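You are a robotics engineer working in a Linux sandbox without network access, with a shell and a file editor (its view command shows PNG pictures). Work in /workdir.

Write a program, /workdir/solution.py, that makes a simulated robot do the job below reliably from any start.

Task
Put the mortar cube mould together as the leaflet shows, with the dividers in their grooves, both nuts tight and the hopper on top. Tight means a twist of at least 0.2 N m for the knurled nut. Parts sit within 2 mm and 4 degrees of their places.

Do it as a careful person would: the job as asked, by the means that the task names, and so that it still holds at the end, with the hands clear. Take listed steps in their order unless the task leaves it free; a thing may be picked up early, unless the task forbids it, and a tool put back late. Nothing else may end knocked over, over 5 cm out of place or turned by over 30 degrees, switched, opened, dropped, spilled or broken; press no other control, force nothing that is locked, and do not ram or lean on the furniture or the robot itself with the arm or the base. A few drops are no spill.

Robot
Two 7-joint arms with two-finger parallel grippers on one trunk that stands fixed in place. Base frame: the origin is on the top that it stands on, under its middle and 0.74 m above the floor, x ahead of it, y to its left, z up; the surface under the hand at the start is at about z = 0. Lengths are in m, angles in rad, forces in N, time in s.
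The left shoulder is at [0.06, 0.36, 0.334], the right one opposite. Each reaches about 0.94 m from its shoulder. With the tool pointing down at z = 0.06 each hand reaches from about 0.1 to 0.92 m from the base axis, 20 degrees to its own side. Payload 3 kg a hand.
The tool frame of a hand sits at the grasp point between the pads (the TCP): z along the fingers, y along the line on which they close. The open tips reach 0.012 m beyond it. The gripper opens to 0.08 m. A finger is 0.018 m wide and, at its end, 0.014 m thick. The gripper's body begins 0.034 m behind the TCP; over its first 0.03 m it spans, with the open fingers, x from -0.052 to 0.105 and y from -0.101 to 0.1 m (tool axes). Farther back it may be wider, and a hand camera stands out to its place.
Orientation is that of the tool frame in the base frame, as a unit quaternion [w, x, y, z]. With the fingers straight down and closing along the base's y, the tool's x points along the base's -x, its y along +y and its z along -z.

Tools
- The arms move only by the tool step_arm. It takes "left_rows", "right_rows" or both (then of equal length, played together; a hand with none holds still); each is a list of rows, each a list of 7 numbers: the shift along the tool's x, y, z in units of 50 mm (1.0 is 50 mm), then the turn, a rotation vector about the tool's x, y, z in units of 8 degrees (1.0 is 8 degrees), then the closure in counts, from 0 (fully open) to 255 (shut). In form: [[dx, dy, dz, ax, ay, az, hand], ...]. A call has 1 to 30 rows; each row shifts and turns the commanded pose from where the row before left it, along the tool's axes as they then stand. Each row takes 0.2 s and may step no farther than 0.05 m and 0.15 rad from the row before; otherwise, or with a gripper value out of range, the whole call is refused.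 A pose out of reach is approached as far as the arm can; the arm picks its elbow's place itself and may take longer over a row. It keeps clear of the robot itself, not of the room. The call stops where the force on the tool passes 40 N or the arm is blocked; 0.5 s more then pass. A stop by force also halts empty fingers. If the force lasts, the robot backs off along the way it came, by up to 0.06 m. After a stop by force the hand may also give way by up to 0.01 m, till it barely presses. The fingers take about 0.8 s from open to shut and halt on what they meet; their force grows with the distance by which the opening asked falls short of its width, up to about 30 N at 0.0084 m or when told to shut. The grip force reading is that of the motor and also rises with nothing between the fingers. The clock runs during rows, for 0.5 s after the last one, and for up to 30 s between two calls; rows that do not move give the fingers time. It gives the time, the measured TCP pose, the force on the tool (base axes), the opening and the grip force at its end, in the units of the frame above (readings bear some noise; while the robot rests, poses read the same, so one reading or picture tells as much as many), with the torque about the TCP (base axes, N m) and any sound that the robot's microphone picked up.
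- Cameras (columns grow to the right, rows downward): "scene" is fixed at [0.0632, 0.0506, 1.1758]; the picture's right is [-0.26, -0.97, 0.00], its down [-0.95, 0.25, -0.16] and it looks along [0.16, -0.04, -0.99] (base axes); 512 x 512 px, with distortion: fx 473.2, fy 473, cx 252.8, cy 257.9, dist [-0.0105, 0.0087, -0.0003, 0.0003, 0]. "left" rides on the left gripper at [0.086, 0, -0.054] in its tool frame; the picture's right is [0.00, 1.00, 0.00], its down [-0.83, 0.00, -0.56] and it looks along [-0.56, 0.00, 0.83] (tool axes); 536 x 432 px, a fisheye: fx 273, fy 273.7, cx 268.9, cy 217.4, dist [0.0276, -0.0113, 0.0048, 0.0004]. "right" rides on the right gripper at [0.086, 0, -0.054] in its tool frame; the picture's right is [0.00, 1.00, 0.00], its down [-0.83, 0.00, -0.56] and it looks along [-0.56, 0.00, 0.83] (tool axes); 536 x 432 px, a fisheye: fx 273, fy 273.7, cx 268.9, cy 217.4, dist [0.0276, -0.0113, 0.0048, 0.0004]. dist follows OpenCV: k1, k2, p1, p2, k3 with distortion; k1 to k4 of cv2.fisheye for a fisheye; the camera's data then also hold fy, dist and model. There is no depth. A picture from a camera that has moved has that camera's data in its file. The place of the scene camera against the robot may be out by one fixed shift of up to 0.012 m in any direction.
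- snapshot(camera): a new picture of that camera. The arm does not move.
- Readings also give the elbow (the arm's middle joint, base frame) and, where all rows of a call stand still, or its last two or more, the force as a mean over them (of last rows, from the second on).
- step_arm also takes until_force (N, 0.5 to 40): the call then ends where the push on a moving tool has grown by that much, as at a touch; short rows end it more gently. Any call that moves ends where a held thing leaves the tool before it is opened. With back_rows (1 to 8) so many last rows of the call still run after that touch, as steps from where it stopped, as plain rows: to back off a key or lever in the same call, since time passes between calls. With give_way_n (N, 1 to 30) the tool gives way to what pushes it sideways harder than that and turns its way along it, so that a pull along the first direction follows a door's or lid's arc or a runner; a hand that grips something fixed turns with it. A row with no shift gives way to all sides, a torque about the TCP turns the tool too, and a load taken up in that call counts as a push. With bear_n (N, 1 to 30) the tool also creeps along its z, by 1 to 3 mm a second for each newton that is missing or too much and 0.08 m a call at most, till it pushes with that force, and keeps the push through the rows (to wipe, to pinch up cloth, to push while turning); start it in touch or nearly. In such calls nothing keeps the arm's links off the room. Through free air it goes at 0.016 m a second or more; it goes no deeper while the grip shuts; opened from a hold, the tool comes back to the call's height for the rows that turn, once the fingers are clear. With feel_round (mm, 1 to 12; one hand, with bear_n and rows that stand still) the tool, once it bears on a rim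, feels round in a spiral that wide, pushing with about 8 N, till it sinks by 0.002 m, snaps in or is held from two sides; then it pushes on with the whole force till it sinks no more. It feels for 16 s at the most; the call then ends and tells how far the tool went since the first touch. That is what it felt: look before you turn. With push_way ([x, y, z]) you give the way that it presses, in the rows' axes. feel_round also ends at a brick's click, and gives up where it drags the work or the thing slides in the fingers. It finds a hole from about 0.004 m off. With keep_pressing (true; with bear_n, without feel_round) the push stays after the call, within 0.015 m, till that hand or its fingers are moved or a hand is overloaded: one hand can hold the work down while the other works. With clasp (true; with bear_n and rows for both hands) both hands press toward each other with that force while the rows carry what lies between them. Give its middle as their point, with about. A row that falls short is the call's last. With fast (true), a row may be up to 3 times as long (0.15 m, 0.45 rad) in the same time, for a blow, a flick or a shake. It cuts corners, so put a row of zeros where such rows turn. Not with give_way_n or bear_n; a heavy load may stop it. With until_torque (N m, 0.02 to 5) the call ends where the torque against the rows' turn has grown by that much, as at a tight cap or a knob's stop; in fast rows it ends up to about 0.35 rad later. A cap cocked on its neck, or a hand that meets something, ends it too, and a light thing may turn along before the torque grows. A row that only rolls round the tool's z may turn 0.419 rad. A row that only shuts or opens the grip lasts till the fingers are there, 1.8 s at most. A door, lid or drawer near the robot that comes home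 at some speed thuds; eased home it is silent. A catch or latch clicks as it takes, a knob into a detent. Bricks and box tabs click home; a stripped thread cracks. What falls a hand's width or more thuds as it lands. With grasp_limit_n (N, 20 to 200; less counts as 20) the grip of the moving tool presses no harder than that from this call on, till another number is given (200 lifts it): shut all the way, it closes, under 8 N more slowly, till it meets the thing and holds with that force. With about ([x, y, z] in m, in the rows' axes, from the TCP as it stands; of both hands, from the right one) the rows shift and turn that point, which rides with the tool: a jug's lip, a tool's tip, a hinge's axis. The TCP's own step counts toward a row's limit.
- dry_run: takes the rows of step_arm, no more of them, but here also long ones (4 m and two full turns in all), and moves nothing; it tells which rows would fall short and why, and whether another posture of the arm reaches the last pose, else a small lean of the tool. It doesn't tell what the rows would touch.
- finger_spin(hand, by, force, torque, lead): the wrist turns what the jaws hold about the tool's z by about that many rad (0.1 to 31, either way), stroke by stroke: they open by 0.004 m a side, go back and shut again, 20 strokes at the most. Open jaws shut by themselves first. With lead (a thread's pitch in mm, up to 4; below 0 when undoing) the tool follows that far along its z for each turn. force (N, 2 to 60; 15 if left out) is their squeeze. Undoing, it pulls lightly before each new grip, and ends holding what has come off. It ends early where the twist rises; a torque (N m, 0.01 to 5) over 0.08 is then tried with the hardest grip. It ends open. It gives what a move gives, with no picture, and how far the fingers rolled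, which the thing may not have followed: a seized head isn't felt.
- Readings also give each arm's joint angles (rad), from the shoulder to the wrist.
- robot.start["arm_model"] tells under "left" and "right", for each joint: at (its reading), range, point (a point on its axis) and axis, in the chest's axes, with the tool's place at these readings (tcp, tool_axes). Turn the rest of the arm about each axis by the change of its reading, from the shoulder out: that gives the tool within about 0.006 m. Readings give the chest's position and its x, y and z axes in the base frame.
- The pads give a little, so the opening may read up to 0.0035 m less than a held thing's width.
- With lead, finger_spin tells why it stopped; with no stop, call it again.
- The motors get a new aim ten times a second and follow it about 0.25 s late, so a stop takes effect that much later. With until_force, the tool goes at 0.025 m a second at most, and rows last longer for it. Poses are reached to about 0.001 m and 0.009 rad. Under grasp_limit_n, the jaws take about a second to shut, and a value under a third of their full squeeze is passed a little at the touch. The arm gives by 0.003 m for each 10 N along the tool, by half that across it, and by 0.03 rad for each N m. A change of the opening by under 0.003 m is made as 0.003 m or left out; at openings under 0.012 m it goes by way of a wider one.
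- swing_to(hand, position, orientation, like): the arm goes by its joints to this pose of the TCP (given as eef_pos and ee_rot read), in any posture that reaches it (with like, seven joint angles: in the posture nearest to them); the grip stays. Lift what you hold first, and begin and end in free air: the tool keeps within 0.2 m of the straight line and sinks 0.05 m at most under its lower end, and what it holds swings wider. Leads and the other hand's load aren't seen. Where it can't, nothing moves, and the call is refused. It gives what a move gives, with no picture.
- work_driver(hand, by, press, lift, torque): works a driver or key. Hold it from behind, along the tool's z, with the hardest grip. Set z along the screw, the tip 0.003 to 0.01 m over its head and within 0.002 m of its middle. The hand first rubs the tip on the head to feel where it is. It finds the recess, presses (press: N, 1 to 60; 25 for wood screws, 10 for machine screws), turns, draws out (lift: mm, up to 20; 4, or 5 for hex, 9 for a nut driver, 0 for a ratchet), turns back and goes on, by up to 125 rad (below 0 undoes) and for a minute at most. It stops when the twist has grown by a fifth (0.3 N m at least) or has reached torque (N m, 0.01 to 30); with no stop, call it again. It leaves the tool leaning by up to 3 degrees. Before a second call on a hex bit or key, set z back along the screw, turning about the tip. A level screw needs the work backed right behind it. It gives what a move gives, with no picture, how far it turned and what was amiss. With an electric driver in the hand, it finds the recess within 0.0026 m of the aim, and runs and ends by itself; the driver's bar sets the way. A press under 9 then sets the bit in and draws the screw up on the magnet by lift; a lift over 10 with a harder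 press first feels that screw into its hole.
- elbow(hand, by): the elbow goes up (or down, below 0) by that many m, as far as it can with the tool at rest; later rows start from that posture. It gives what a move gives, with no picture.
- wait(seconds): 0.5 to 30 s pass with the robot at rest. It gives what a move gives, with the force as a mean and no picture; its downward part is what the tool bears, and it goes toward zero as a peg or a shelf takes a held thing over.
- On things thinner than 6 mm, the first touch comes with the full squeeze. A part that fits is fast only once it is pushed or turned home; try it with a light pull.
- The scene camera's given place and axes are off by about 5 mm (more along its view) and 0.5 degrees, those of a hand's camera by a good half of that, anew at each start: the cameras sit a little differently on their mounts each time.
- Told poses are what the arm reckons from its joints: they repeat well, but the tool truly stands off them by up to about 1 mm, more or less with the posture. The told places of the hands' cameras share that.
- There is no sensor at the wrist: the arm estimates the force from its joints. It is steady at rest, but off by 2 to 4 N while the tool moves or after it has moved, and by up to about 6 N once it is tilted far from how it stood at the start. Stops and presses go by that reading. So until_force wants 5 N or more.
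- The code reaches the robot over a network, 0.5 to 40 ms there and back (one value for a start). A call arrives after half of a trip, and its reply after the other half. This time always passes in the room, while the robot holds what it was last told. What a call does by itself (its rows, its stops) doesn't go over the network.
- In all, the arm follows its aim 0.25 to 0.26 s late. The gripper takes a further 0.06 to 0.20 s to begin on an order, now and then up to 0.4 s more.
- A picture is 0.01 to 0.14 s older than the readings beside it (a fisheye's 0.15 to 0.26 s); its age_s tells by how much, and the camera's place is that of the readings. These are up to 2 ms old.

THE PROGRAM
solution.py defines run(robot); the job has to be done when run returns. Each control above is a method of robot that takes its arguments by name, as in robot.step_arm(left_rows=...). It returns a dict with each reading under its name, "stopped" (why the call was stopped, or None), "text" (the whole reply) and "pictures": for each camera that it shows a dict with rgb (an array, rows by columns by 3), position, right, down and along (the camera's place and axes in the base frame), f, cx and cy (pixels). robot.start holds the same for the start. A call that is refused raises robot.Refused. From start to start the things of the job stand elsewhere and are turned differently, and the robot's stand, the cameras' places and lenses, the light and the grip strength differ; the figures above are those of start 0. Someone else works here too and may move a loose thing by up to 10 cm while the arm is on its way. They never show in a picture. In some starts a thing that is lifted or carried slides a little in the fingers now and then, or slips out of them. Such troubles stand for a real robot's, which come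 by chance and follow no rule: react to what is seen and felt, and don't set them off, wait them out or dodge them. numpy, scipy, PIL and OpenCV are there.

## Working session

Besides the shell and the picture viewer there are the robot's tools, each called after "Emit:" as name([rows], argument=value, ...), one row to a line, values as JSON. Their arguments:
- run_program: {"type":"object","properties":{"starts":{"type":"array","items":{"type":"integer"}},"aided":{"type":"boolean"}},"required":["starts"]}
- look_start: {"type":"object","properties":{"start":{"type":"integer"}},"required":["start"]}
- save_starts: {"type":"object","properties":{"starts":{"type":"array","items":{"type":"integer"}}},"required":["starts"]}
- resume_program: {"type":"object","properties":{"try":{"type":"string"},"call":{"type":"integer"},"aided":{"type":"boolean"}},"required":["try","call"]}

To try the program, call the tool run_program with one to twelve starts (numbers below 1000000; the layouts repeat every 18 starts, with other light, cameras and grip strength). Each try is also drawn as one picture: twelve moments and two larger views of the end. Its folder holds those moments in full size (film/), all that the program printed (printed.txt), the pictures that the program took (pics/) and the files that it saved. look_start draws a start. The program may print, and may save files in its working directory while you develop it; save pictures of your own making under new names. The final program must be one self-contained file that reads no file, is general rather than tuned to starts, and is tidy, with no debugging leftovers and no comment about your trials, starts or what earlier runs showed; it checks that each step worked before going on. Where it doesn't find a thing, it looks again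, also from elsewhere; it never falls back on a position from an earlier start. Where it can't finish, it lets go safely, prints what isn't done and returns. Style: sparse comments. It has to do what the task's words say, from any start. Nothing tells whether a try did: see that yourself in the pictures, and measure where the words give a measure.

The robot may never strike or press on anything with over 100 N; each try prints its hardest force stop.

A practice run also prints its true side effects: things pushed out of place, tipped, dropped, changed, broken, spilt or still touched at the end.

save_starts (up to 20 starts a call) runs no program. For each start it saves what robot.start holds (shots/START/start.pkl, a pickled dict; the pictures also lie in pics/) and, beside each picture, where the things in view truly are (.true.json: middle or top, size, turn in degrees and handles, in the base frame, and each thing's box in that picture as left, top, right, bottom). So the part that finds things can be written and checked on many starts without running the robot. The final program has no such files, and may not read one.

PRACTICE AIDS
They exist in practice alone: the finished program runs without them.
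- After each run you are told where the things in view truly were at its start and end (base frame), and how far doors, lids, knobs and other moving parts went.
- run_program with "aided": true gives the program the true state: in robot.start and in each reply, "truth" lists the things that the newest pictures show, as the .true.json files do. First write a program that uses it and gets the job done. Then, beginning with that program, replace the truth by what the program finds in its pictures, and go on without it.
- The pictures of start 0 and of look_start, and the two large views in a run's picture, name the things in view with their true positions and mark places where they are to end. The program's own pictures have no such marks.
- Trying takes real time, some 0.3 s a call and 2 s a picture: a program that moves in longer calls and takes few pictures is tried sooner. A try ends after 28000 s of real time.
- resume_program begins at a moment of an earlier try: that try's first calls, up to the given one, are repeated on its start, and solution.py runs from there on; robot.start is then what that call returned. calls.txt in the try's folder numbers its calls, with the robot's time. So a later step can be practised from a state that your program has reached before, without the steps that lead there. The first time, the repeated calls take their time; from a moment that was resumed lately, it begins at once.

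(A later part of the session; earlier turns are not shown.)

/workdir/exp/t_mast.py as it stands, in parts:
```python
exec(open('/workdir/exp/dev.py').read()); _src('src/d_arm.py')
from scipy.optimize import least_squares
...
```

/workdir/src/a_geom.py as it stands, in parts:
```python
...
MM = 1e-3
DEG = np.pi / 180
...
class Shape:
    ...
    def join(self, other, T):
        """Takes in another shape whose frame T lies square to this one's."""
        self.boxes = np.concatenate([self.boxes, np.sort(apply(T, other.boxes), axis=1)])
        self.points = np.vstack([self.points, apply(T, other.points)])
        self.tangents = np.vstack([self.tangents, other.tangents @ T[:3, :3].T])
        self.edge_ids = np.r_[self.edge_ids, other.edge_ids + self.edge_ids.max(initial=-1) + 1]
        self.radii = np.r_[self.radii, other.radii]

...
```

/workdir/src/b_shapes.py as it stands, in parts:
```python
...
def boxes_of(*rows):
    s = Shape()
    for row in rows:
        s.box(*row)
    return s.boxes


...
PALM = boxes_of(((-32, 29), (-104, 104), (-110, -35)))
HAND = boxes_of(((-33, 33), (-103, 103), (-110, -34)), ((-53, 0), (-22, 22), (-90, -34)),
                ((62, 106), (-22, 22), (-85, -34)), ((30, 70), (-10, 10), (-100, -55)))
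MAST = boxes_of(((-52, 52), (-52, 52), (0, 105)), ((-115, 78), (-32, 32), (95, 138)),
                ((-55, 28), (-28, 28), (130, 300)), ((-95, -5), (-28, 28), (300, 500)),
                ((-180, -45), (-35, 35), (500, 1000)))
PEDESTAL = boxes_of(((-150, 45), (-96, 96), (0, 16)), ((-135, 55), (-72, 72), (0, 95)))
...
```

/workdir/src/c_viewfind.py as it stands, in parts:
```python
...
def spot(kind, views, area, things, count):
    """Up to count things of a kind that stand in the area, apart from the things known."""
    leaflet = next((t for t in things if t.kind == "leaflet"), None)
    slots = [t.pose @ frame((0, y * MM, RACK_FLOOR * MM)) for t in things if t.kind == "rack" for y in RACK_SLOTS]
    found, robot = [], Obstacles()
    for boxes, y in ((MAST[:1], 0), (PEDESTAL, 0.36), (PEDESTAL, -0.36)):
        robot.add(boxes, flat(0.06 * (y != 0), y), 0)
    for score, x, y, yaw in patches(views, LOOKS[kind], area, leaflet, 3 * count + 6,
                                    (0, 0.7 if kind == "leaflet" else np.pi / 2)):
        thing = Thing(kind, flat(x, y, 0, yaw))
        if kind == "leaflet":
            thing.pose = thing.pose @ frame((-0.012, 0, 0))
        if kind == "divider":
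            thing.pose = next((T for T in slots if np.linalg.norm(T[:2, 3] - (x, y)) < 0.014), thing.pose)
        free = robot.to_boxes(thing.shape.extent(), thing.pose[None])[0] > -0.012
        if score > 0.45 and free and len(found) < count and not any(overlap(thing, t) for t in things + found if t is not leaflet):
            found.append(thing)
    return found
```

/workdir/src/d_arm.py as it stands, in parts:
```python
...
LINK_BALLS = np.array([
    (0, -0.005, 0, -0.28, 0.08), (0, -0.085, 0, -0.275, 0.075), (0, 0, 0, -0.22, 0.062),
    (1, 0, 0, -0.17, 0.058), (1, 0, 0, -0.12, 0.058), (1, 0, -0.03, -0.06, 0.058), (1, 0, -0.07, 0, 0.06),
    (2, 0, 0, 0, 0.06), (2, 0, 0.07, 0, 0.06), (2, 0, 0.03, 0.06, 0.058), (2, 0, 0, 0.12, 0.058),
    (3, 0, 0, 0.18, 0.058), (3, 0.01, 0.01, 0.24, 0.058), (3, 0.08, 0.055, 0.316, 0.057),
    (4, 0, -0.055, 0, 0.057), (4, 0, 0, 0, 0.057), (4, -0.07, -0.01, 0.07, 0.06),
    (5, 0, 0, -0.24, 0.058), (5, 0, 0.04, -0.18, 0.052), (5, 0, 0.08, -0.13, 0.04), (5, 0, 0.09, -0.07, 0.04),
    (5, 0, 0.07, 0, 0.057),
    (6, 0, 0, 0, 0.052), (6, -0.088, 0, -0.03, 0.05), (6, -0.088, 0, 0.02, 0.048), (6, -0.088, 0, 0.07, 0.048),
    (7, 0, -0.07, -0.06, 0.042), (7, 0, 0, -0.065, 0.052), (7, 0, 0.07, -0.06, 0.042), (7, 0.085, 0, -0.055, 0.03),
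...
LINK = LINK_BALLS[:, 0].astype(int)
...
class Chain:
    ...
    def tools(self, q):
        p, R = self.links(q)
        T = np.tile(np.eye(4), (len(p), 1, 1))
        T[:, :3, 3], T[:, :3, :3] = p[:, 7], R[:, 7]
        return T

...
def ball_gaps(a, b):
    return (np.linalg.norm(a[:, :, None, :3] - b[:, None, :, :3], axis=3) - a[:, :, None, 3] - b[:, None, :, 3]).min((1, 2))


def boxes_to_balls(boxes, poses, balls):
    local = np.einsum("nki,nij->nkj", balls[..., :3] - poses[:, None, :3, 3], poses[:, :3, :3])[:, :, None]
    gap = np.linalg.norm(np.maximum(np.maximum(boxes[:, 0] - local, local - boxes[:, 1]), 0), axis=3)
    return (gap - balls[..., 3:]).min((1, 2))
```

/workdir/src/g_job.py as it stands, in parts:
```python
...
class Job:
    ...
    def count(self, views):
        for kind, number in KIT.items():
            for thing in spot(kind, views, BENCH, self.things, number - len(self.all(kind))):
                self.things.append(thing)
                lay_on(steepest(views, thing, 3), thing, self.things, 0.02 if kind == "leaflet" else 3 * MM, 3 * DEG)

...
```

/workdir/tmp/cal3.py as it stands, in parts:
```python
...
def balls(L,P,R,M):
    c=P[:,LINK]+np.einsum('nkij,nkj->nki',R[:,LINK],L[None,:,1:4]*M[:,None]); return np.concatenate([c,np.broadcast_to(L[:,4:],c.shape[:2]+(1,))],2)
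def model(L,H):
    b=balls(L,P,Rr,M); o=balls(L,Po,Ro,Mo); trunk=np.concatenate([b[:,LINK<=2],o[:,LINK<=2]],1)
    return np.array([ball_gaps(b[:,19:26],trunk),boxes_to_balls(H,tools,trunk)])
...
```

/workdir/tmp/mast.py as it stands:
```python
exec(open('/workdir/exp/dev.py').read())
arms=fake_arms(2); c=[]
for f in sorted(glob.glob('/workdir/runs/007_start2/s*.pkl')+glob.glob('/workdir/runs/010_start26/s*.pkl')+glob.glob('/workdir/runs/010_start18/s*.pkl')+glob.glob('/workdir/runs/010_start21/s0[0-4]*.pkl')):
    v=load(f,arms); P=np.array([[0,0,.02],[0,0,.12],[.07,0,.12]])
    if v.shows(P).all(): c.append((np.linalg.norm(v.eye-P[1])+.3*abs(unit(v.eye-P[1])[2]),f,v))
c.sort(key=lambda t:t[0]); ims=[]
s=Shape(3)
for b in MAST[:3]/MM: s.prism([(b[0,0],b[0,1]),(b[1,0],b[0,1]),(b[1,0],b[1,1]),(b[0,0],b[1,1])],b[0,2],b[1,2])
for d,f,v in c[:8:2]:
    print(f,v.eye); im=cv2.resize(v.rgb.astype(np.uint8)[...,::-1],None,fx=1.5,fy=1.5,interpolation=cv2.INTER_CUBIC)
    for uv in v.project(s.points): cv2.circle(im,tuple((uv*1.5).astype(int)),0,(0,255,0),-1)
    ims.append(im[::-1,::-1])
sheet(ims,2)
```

View /workdir/tmp/m.png

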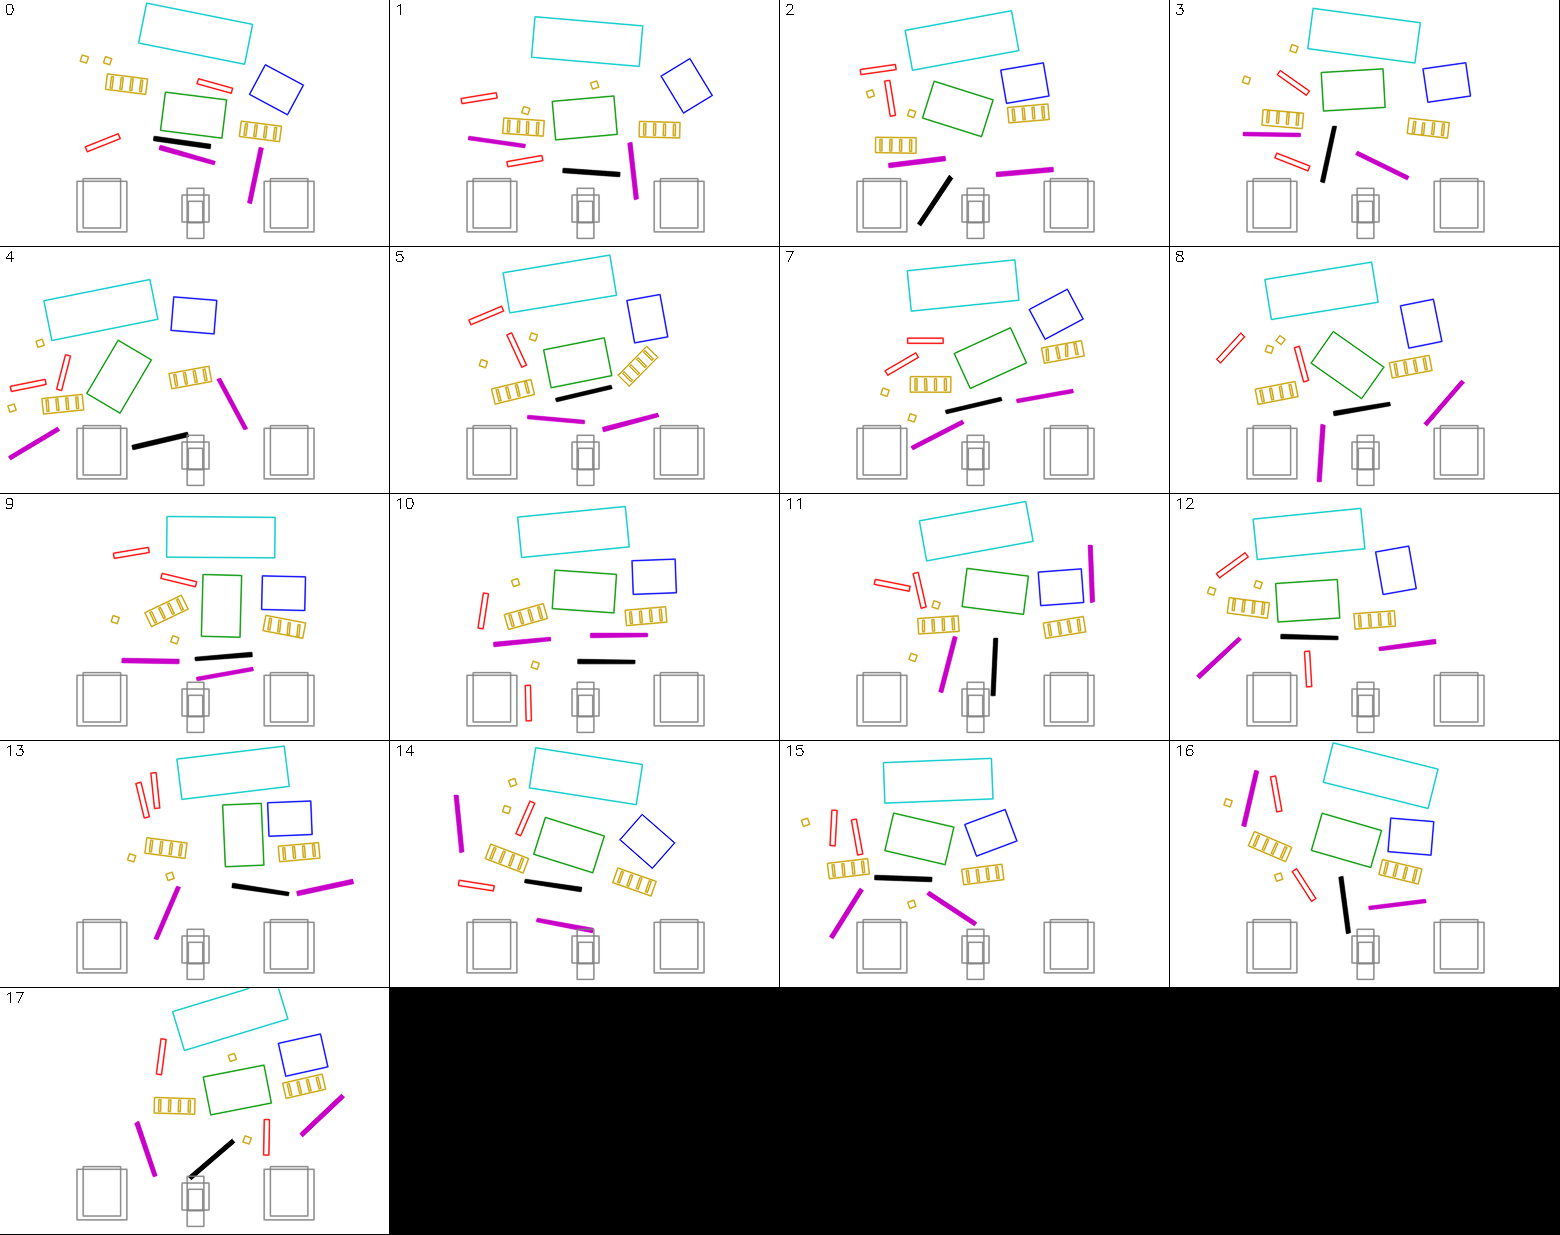

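```bash
cd /workdir && export OMP_NUM_THREADS=1 && sed -i 's#/s\*.pkl#/s[0-9]*.pkl#g; s/fx=1.5,fy=1.5/fx=1.25,fy=1.25/; s/uv\*1.5/uv*1.25/' tmp/mast.py && rm tmp/m.png && python tmp/mast.py
```

```text
/workdir/runs/010_start18/s025.pkl [0.23 0.13 0.16]
/workdir/runs/010_start18/s011.pkl [0.27 0.1  0.24]
/workdir/runs/010_start21/s015.pkl [ 0.38 -0.03  0.24]
/workdir/runs/010_start18/s003.pkl [0.22 0.12 0.43]
```

View /workdir/tmp/m.png

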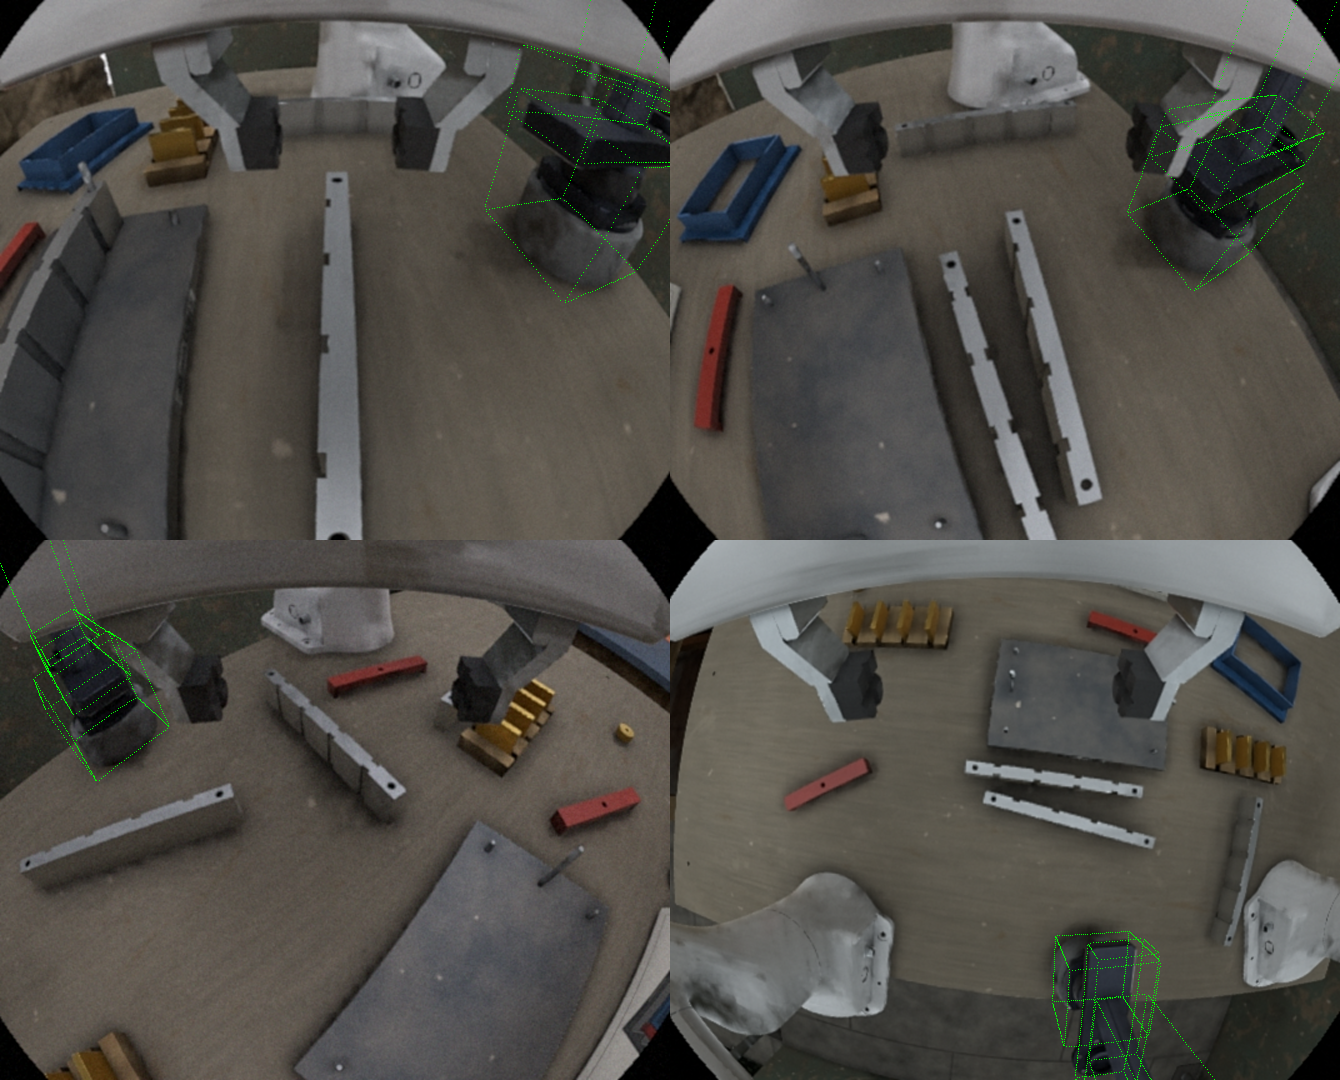

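```bash
cd /workdir && export OMP_NUM_THREADS=1 && cat > tmp/cal4.py <<'EOF'
exec(open("/workdir/tmp/cal3.py").read().split("g=model(LINK_BALLS")[0])
L=LINK_BALLS.copy()
for i,r in {0:(3,0,-283,82),2:(5,0,-220,77),5:(3,-31,-60,56),6:(-8,-75,-6,60),8:(-6,70,8,59),20:(-3,86,-71,38),21:(0,72,0,58),23:(-88,-3,-35,48)}.items(): L[i,1:]=np.array(r)*MM
H=boxes_of(((-20,20),(-103,103),(-107,-38)),((-53,0),(-22,22),(-90,-34)),((62,109),(-18,18),(-85,-47)),((30,70),(-10,10),(-100,-55)),((-33,33),(-45,45),(-110,-34)))
b=balls(L,P,Rr,M); o=balls(L,Po,Ro,Mo); trunk=np.concatenate([b[:,LINK<=2],o[:,LINK<=2]],1)
G=np.array([boxes_to_balls(h[None],tools,trunk) for h in H]+[ball_gaps(b[:,19:26],trunk)])*1e3
for k in range(6):
    w=G.argmin(0)==k; print(k,'blocked',np.sort(G[k][w&B]).round().astype(int),'free',np.sort(G[k][w&~B])[:5].round())
EOF
python tmp/cal4.py
```

```text
0 blocked [ 5  6  7  7  7  7  7  8  8  8  8 10 10 12 12 13 13 14 14 15 15 16 16 16 16 17 17 17 18 18 18 18 19 19 19 20 20 20 20 20 20 20 21 21 21 21 22 22 22 22 22 22 23 23 23 23 24 24 24 27] free [7. 7. 7. 7. 8.]
1 blocked [18 18] free [18. 19.]
2 blocked [ 9  9 10 11 11 13 13 14 17 17 17 18 19 19 19 19 20 20 21 21 22 23 23 25] free [ 9.  9. 13. 13. 14.]
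3 blocked [] free []
4 blocked [] free []
5 blocked [16 16 17 17 17 17 17 18 18 18 18 18 18 18 18 18 19 19 19 19 19 20 20 21 21 21 22 22 23 28] free [16. 16. 16. 17. 17.]
```

```bash
cd /workdir && export OMP_NUM_THREADS=1 && cat >> tmp/cal4.py <<'EOF'
print()
for nm,tr in (('own',b[:,LINK<=2]),('other',o[:,LINK<=2])):
    g=boxes_to_balls(H,tools,tr)*1e3; w=(g<G.min(0)+.01)&B
    rel=(tools[:,:3,3]-tr[:,2,:3])*(M if nm=='own' else Mo); ang=np.arctan2(rel[:,1],rel[:,0])/DEG
    for side in (1,-1):
        i=np.flatnonzero(w&((M if nm=='own' else Mo)[:,1]==side)); i=i[np.argsort(ang[i])]
        print(nm,side,' '.join(f'{ang[k]:.0f}/z{tools[k,2,3]*1e3:.0f}:{g[k]:.0f}' for k in i))
EOF
python tmp/cal4.py | tail -4
```

```text
own 1 -98/z30:17 -97/z50:16 -96/z50:12 -94/z30:7 -91/z30:7 -89/z30:17 -78/z29:14 -76/z30:13 -73/z30:11 -65/z30:6 -62/z30:7 -60/z30:12 -57/z29:10 -46/z30:15 -38/z49:17 -36/z50:7 -6/z30:16 63/z50:25 68/z30:23 68/z30:21 74/z50:22
own -1 -114/z30:5 -108/z30:18 -102/z30:20 -101/z29:18 -99/z30:10 -81/z30:8 -76/z30:13 -76/z30:8 -75/z30:8 -64/z30:11 -62/z30:8 -56/z30:9 -54/z50:13 -53/z30:10 -43/z30:7 -40/z30:13 -40/z30:14 -26/z30:9 0/z30:19 1/z30:16 22/z30:14 28/z30:21 29/z30:19 37/z30:20 38/z90:20 41/z30:22 62/z29:20
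other 1 -18/z29:17 -3/z30:15 19/z90:20 20/z50:21 22/z90:18 29/z91:18 30/z90:17 32/z50:22 35/z50:22 40/z49:27 44/z50:18 45/z90:23 50/z90:17 51/z91:19 52/z90:22 57/z50:24 59/z30:23 63/z30:18 63/z90:21 65/z29:18 65/z31:19 65/z50:19 66/z30:23 68/z30:23 76/z29:22 86/z50:19 112/z90:24
other -1 15/z30:21 18/z50:20 23/z89:16 30/z29:20 32/z29:20 35/z90:23 48/z90:19 54/z90:24 57/z30:20 58/z50:22 68/z50:21
```

```bash
cd /workdir && export OMP_NUM_THREADS=1 && cp -r src tmp/src_ctx4 && python - <<'EOF'
import re
def sub(f,a,b):
    s=open(f).read(); assert s.count(a)==1,(f,a,s.count(a)); open(f,'w').write(s.replace(a,b))
sub('src/b_shapes.py','''HAND = boxes_of(((-33, 33), (-103, 103), (-110, -34)), ((-53, 0), (-22, 22), (-90, -34)),
                ((62, 106), (-22, 22), (-85, -34)), ((30, 70), (-10, 10), (-100, -55)))
MAST = boxes_of(((-52, 52), (-52, 52), (0, 105)), ((-115, 78), (-32, 32), (95, 138)),
                ((-55, 28), (-28, 28), (130, 300)), ((-95, -5), (-28, 28), (300, 500)),
                ((-180, -45), (-35, 35), (500, 1000)))''','''HAND = boxes_of(((-22, 22), (-103, 103), (-107, -35)), ((-53, 33), (-40, 40), (-110, -34)),
                ((62, 108), (-19, 19), (-85, -44)), ((30, 70), (-10, 10), (-100, -55)))
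MAST = boxes_of(((-50, 50), (-32, 32), (0, 55)), ((-32, 32), (-50, 50), (0, 55)), ((-38, 38), (-34, 34), (0, 100)),
                ((-110, 73), (-29, 29), (98, 135)), ((-55, 20), (-26, 26), (130, 300)),
                ((-95, -10), (-26, 26), (300, 500)), ((-180, -45), (-35, 35), (500, 1000)))''')
sub('src/b_shapes.py','((-53, 33), (-40, 40), (-110, -34))','((-53, 33), (-24, 24), (-110, -34))')
sub('src/c_viewfind.py','(MAST[:1], 0)','(MAST[:2], 0)')
sub('src/d_arm.py','(0, -0.005, 0, -0.28, 0.08), (0, -0.085, 0, -0.275, 0.075), (0, 0, 0, -0.22, 0.062),','(0, 0.003, 0.006, -0.283, 0.078), (0, -0.085, 0, -0.275, 0.075), (0, 0.005, 0.005, -0.22, 0.073),')
sub('src/d_arm.py','(1, 0, -0.03, -0.06, 0.058), (1, 0, -0.07, 0, 0.06),','(1, 0, -0.03, -0.06, 0.056), (1, -0.008, -0.075, -0.006, 0.06),')
sub('src/d_arm.py','(2, 0, 0.07, 0, 0.06),','(2, -0.006, 0.07, 0.008, 0.059),')
sub('src/d_arm.py','(5, 0, 0.09, -0.07, 0.04),\n    (5, 0, 0.07, 0, 0.057),','(5, 0, 0.086, -0.07, 0.038),\n    (5, 0, 0.072, 0, 0.058),')
sub('src/d_arm.py','(6, -0.088, 0, -0.03, 0.05)','(6, -0.088, -0.003, -0.035, 0.048)')
EOF
cat > tmp/cal4.py <<'EOF'
exec(open("/workdir/tmp/cal3.py").read().split("g=model(LINK_BALLS")[0])
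g=model(LINK_BALLS,HAND)*1e3
for k in (0,1):
    w=g.argmin(0)==k; print(k,'blocked',np.sort(g[k][w&B]).round().astype(int),'free',np.sort(g[k][w&~B])[:5].round())
EOF
python tmp/cal4.py; for s in 21 23 33; do grep -c "until_force=7" runs/010_start$s/log.txt; grep "# feel" runs/010_start$s/log.txt | awk '{print $3,$4,$5,$6,$7,$8,$9}' | sed 's/\]\[/ /; s/[][]//g' | awk '{o=($1=="divider")?1:2; x=$(o+1);z=$(o+3); if (x*x>2||z*z>2) print}' | head -5; done
```

```text
0 blocked [14 16 16 17 17 17 18 18 18 18 18 18 18 18 18 19 19 19 19 20 20 20 21 22 22 23 24 28] free [14. 16. 17. 17. 17.]
1 blocked [13 14 14 15 15 15 16 16 16 16 16 16 17 17 17 17 17 17 17 17 18 18 18 18 18 18 18 18 18 18 18 19 19 19 19 19 19 19 19 19 19 19 19 19 20 20 20 20 20 20 20 20 20 20 20 20 21 21 21 21 21 21 21 21 21 21
 21 21 21 21 21 21 22 22 22 22 22 23 23 23 23 23 24 24 24 24 25 28] free [14. 14. 15. 16. 16.]
14
divider -1.7 -0.6 -1.1 -0.1 1.0 0.0 0.89
divider -1.7 -0.4 -1.4 -0.1 0.7 0.1 0.88
divider -2.0 -0.4 -0.3 -0.1 0.7 0.1 0.79
divider -0.2 -0.1 -1.5 -0.1 -0.2 0.1 0.93
divider -2.5 0.1 0.5 0.0 0.9 0.0 0.91
19
side wall 1.7 0.1 1.2 -0.0 -0.8 -0.1
divider -1.6 -0.4 -1.2 0.0 0.8 -0.0 0.66
divider -1.6 -0.3 -1.4 0.1 0.8 0.0 0.77
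divider -1.6 -0.4 -1.4 0.2 0.9 0.0 0.80
divider -1.6 -0.4 -0.9 0.3 0.7 0.0 0.73
13
divider 1.5 0.5 -1.2 -0.0 -0.5 -0.1 0.82
divider 1.6 0.3 -0.7 0.0 -0.4 -0.2 0.73
divider 1.5 -0.0 -0.9 -0.0 -0.2 0.1 0.88
divider 1.5 -0.2 -0.7 -0.0 -0.1 0.1 0.83
```

```bash
cd /workdir && for s in 21 23 33; do echo == $s; grep "# trim" runs/010_start$s/log.txt; grep -E "^## |until_force=7|until_force=15|# part in" runs/010_start$s/log.txt | awk '/^##/{printf "\n%s %s %s p%s:", $4,$5,$6,$(NF-5)} /# part/{p=$6" "$7" "$8" "$9" "$10} /until_force=7/{printf " {%s}%s", p, ($0~/touch/)?"T":""} /until_force=15/{f=1} ' | sed 's/\]\[/|/g; s/[][]//g' ; echo; done
```

```text
== 21
# trim left [2.5 1.1 -8.6][-0.2 -0.2 -0.0]
# trim right [-1.6 2.1 5.7][0.0 0.0 -0.0]

middle wall right p0: {-0.1 -0.0 63.8|-0.1 0.0 0.1}
side wall right p-10: {-0.1 0.2 16.0|0.1 0.1 -0.2}
side wall right p20: {0.1 -0.5 16.2|-0.1 -0.0 0.2}
divider right 0.8 p0: {0.7 -0.4 43.0|-0.1 -0.2 -0.4}T {0.9 -0.1 43.6|-0.2 0.2 0.3}
divider left 0.8 p0: {-0.4 -0.1 42.8|0.3 0.0 -0.0}
divider left 0.0 p0: {-0.5 -0.1 43.3|-0.3 -0.0 0.0}
divider left 0.8 p0: {0.1 -0.3 43.4|-0.1 -0.3 0.2}
divider left 0.2 p0: {-0.1 -0.1 43.5|-0.0 -0.2 -0.2}
divider right 0.9 p0: {0.4 -0.2 43.3|-0.1 -0.1 -0.4}
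divider right 0.8 p0: {0.1 0.0 43.2|0.1 -0.3 -0.2}
divider right 0.2 p0: {1.8 -0.2 42.6|-0.0 -1.0 -0.2}
clamp bar left p0: {-0.5 -0.1 24.1|-0.2 0.2 -0.1}
clamp bar right p160.0:
clamp bar right p0: {0.2 0.2 23.5|0.0 0.2 -0.1}
== 23
# trim left [-3.1 2.0 -2.8][0.1 0.2 0.3]
# trim right [0.9 2.6 1.8][-0.0 -0.1 0.3]

middle wall left p0: {-0.3 0.0 64.7|0.1 -0.3 0.1}
side wall right p-10: {-0.3 -0.3 15.7|0.1 -0.2 -0.4}
side wall left p10: {0.1 -0.2 16.2|0.2 0.2 -0.0}
divider left 0.7 p0: {-0.7 -0.6 42.6|-0.1 0.5 0.0}
divider right 0.8 p0: {-0.3 -0.3 42.8|0.1 -0.1 -0.1}T {-0.9 0.2 42.9|0.2 0.2 -0.2}T {0.0 0.1 42.7|-0.1 -0.3 0.4}T {-0.2 0.2 43.1|-0.0 0.4 -0.1}
divider left 0.8 p0: {0.2 0.3 43.2|-0.1 0.1 -0.0}
divider left 0.9 p0: {-0.1 -0.0 43.3|-0.0 0.1 -0.5}
divider left 0.0 p0: {-0.3 -1.1 43.2|0.0 0.0 -0.3}
divider right 1.0 p0: {-0.0 0.5 42.6|0.0 -0.3 0.0}
divider right 1.5 p-10: {-0.4 0.2 42.6|0.0 1.1 -0.2}
divider right 1.6 p-20: {-0.7 -0.1 42.8|0.2 -0.1 -0.1}T {0.3 -1.1 43.0|-0.1 0.3 -0.1}T {0.4 0.3 42.6|0.2 -0.5 -0.0}T {1.8 -0.6 43.7|-0.0 -0.1 -0.1}
clamp bar right p0: {0.4 -0.4 23.9|0.2 0.1 -0.2}
clamp bar left p0: {-0.2 -0.1 23.6|-0.2 -0.1 -0.2}
== 33
# trim left [-0.6 1.3 -4.9][-0.0 -0.2 0.1]
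# trim right [-2.1 -0.3 -4.7][0.0 0.2 -0.0]

middle wall right p0: {-0.4 -0.2 64.4|-0.3 -0.1 0.1}
side wall right p0: {0.6 0.8 14.9|0.3 -0.0 -0.1}
side wall left p600.0:
side wall left p10: {0.2 0.2 16.4|-0.1 0.2 0.3}
divider right 0.8 p0: {-0.2 -0.3 43.1|-0.2 -0.2 -0.3}
divider left 0.1 p0: {0.1 -1.1 42.9|-0.3 0.2 0.1}
divider right 0.8 p0: {0.6 0.9 43.1|0.3 -0.1 0.2}
divider left 0.1 p0: {0.7 0.1 43.0|0.0 -0.6 0.0}
divider left 1.3 p10: {0.1 0.7 43.1|0.1 0.0 -0.1}
divider left 1.4 p10: {-0.5 0.7 43.5|0.0 0.2 0.2}
divider left 1.6 p10: {0.2 -0.1 43.1|-0.2 0.2 0.2}
divider left 1.1 p-10: {0.1 -0.0 43.3|-0.0 0.2 0.2}
clamp bar left p0: {0.3 -0.4 24.2|-0.2 -0.0 0.1}
clamp bar left p0: {-0.0 0.2 24.3|-0.3 -0.2 0.1}awk: cmd. line:1: (FILENAME=- FNR=96) fatal: attempt to access field -2
awk: cmd. line:1: (FILENAME=- FNR=110) fatal: attempt to access field -2
awk: cmd. line:1: (FILENAME=- FNR=93) fatal: attempt to access field -2
```

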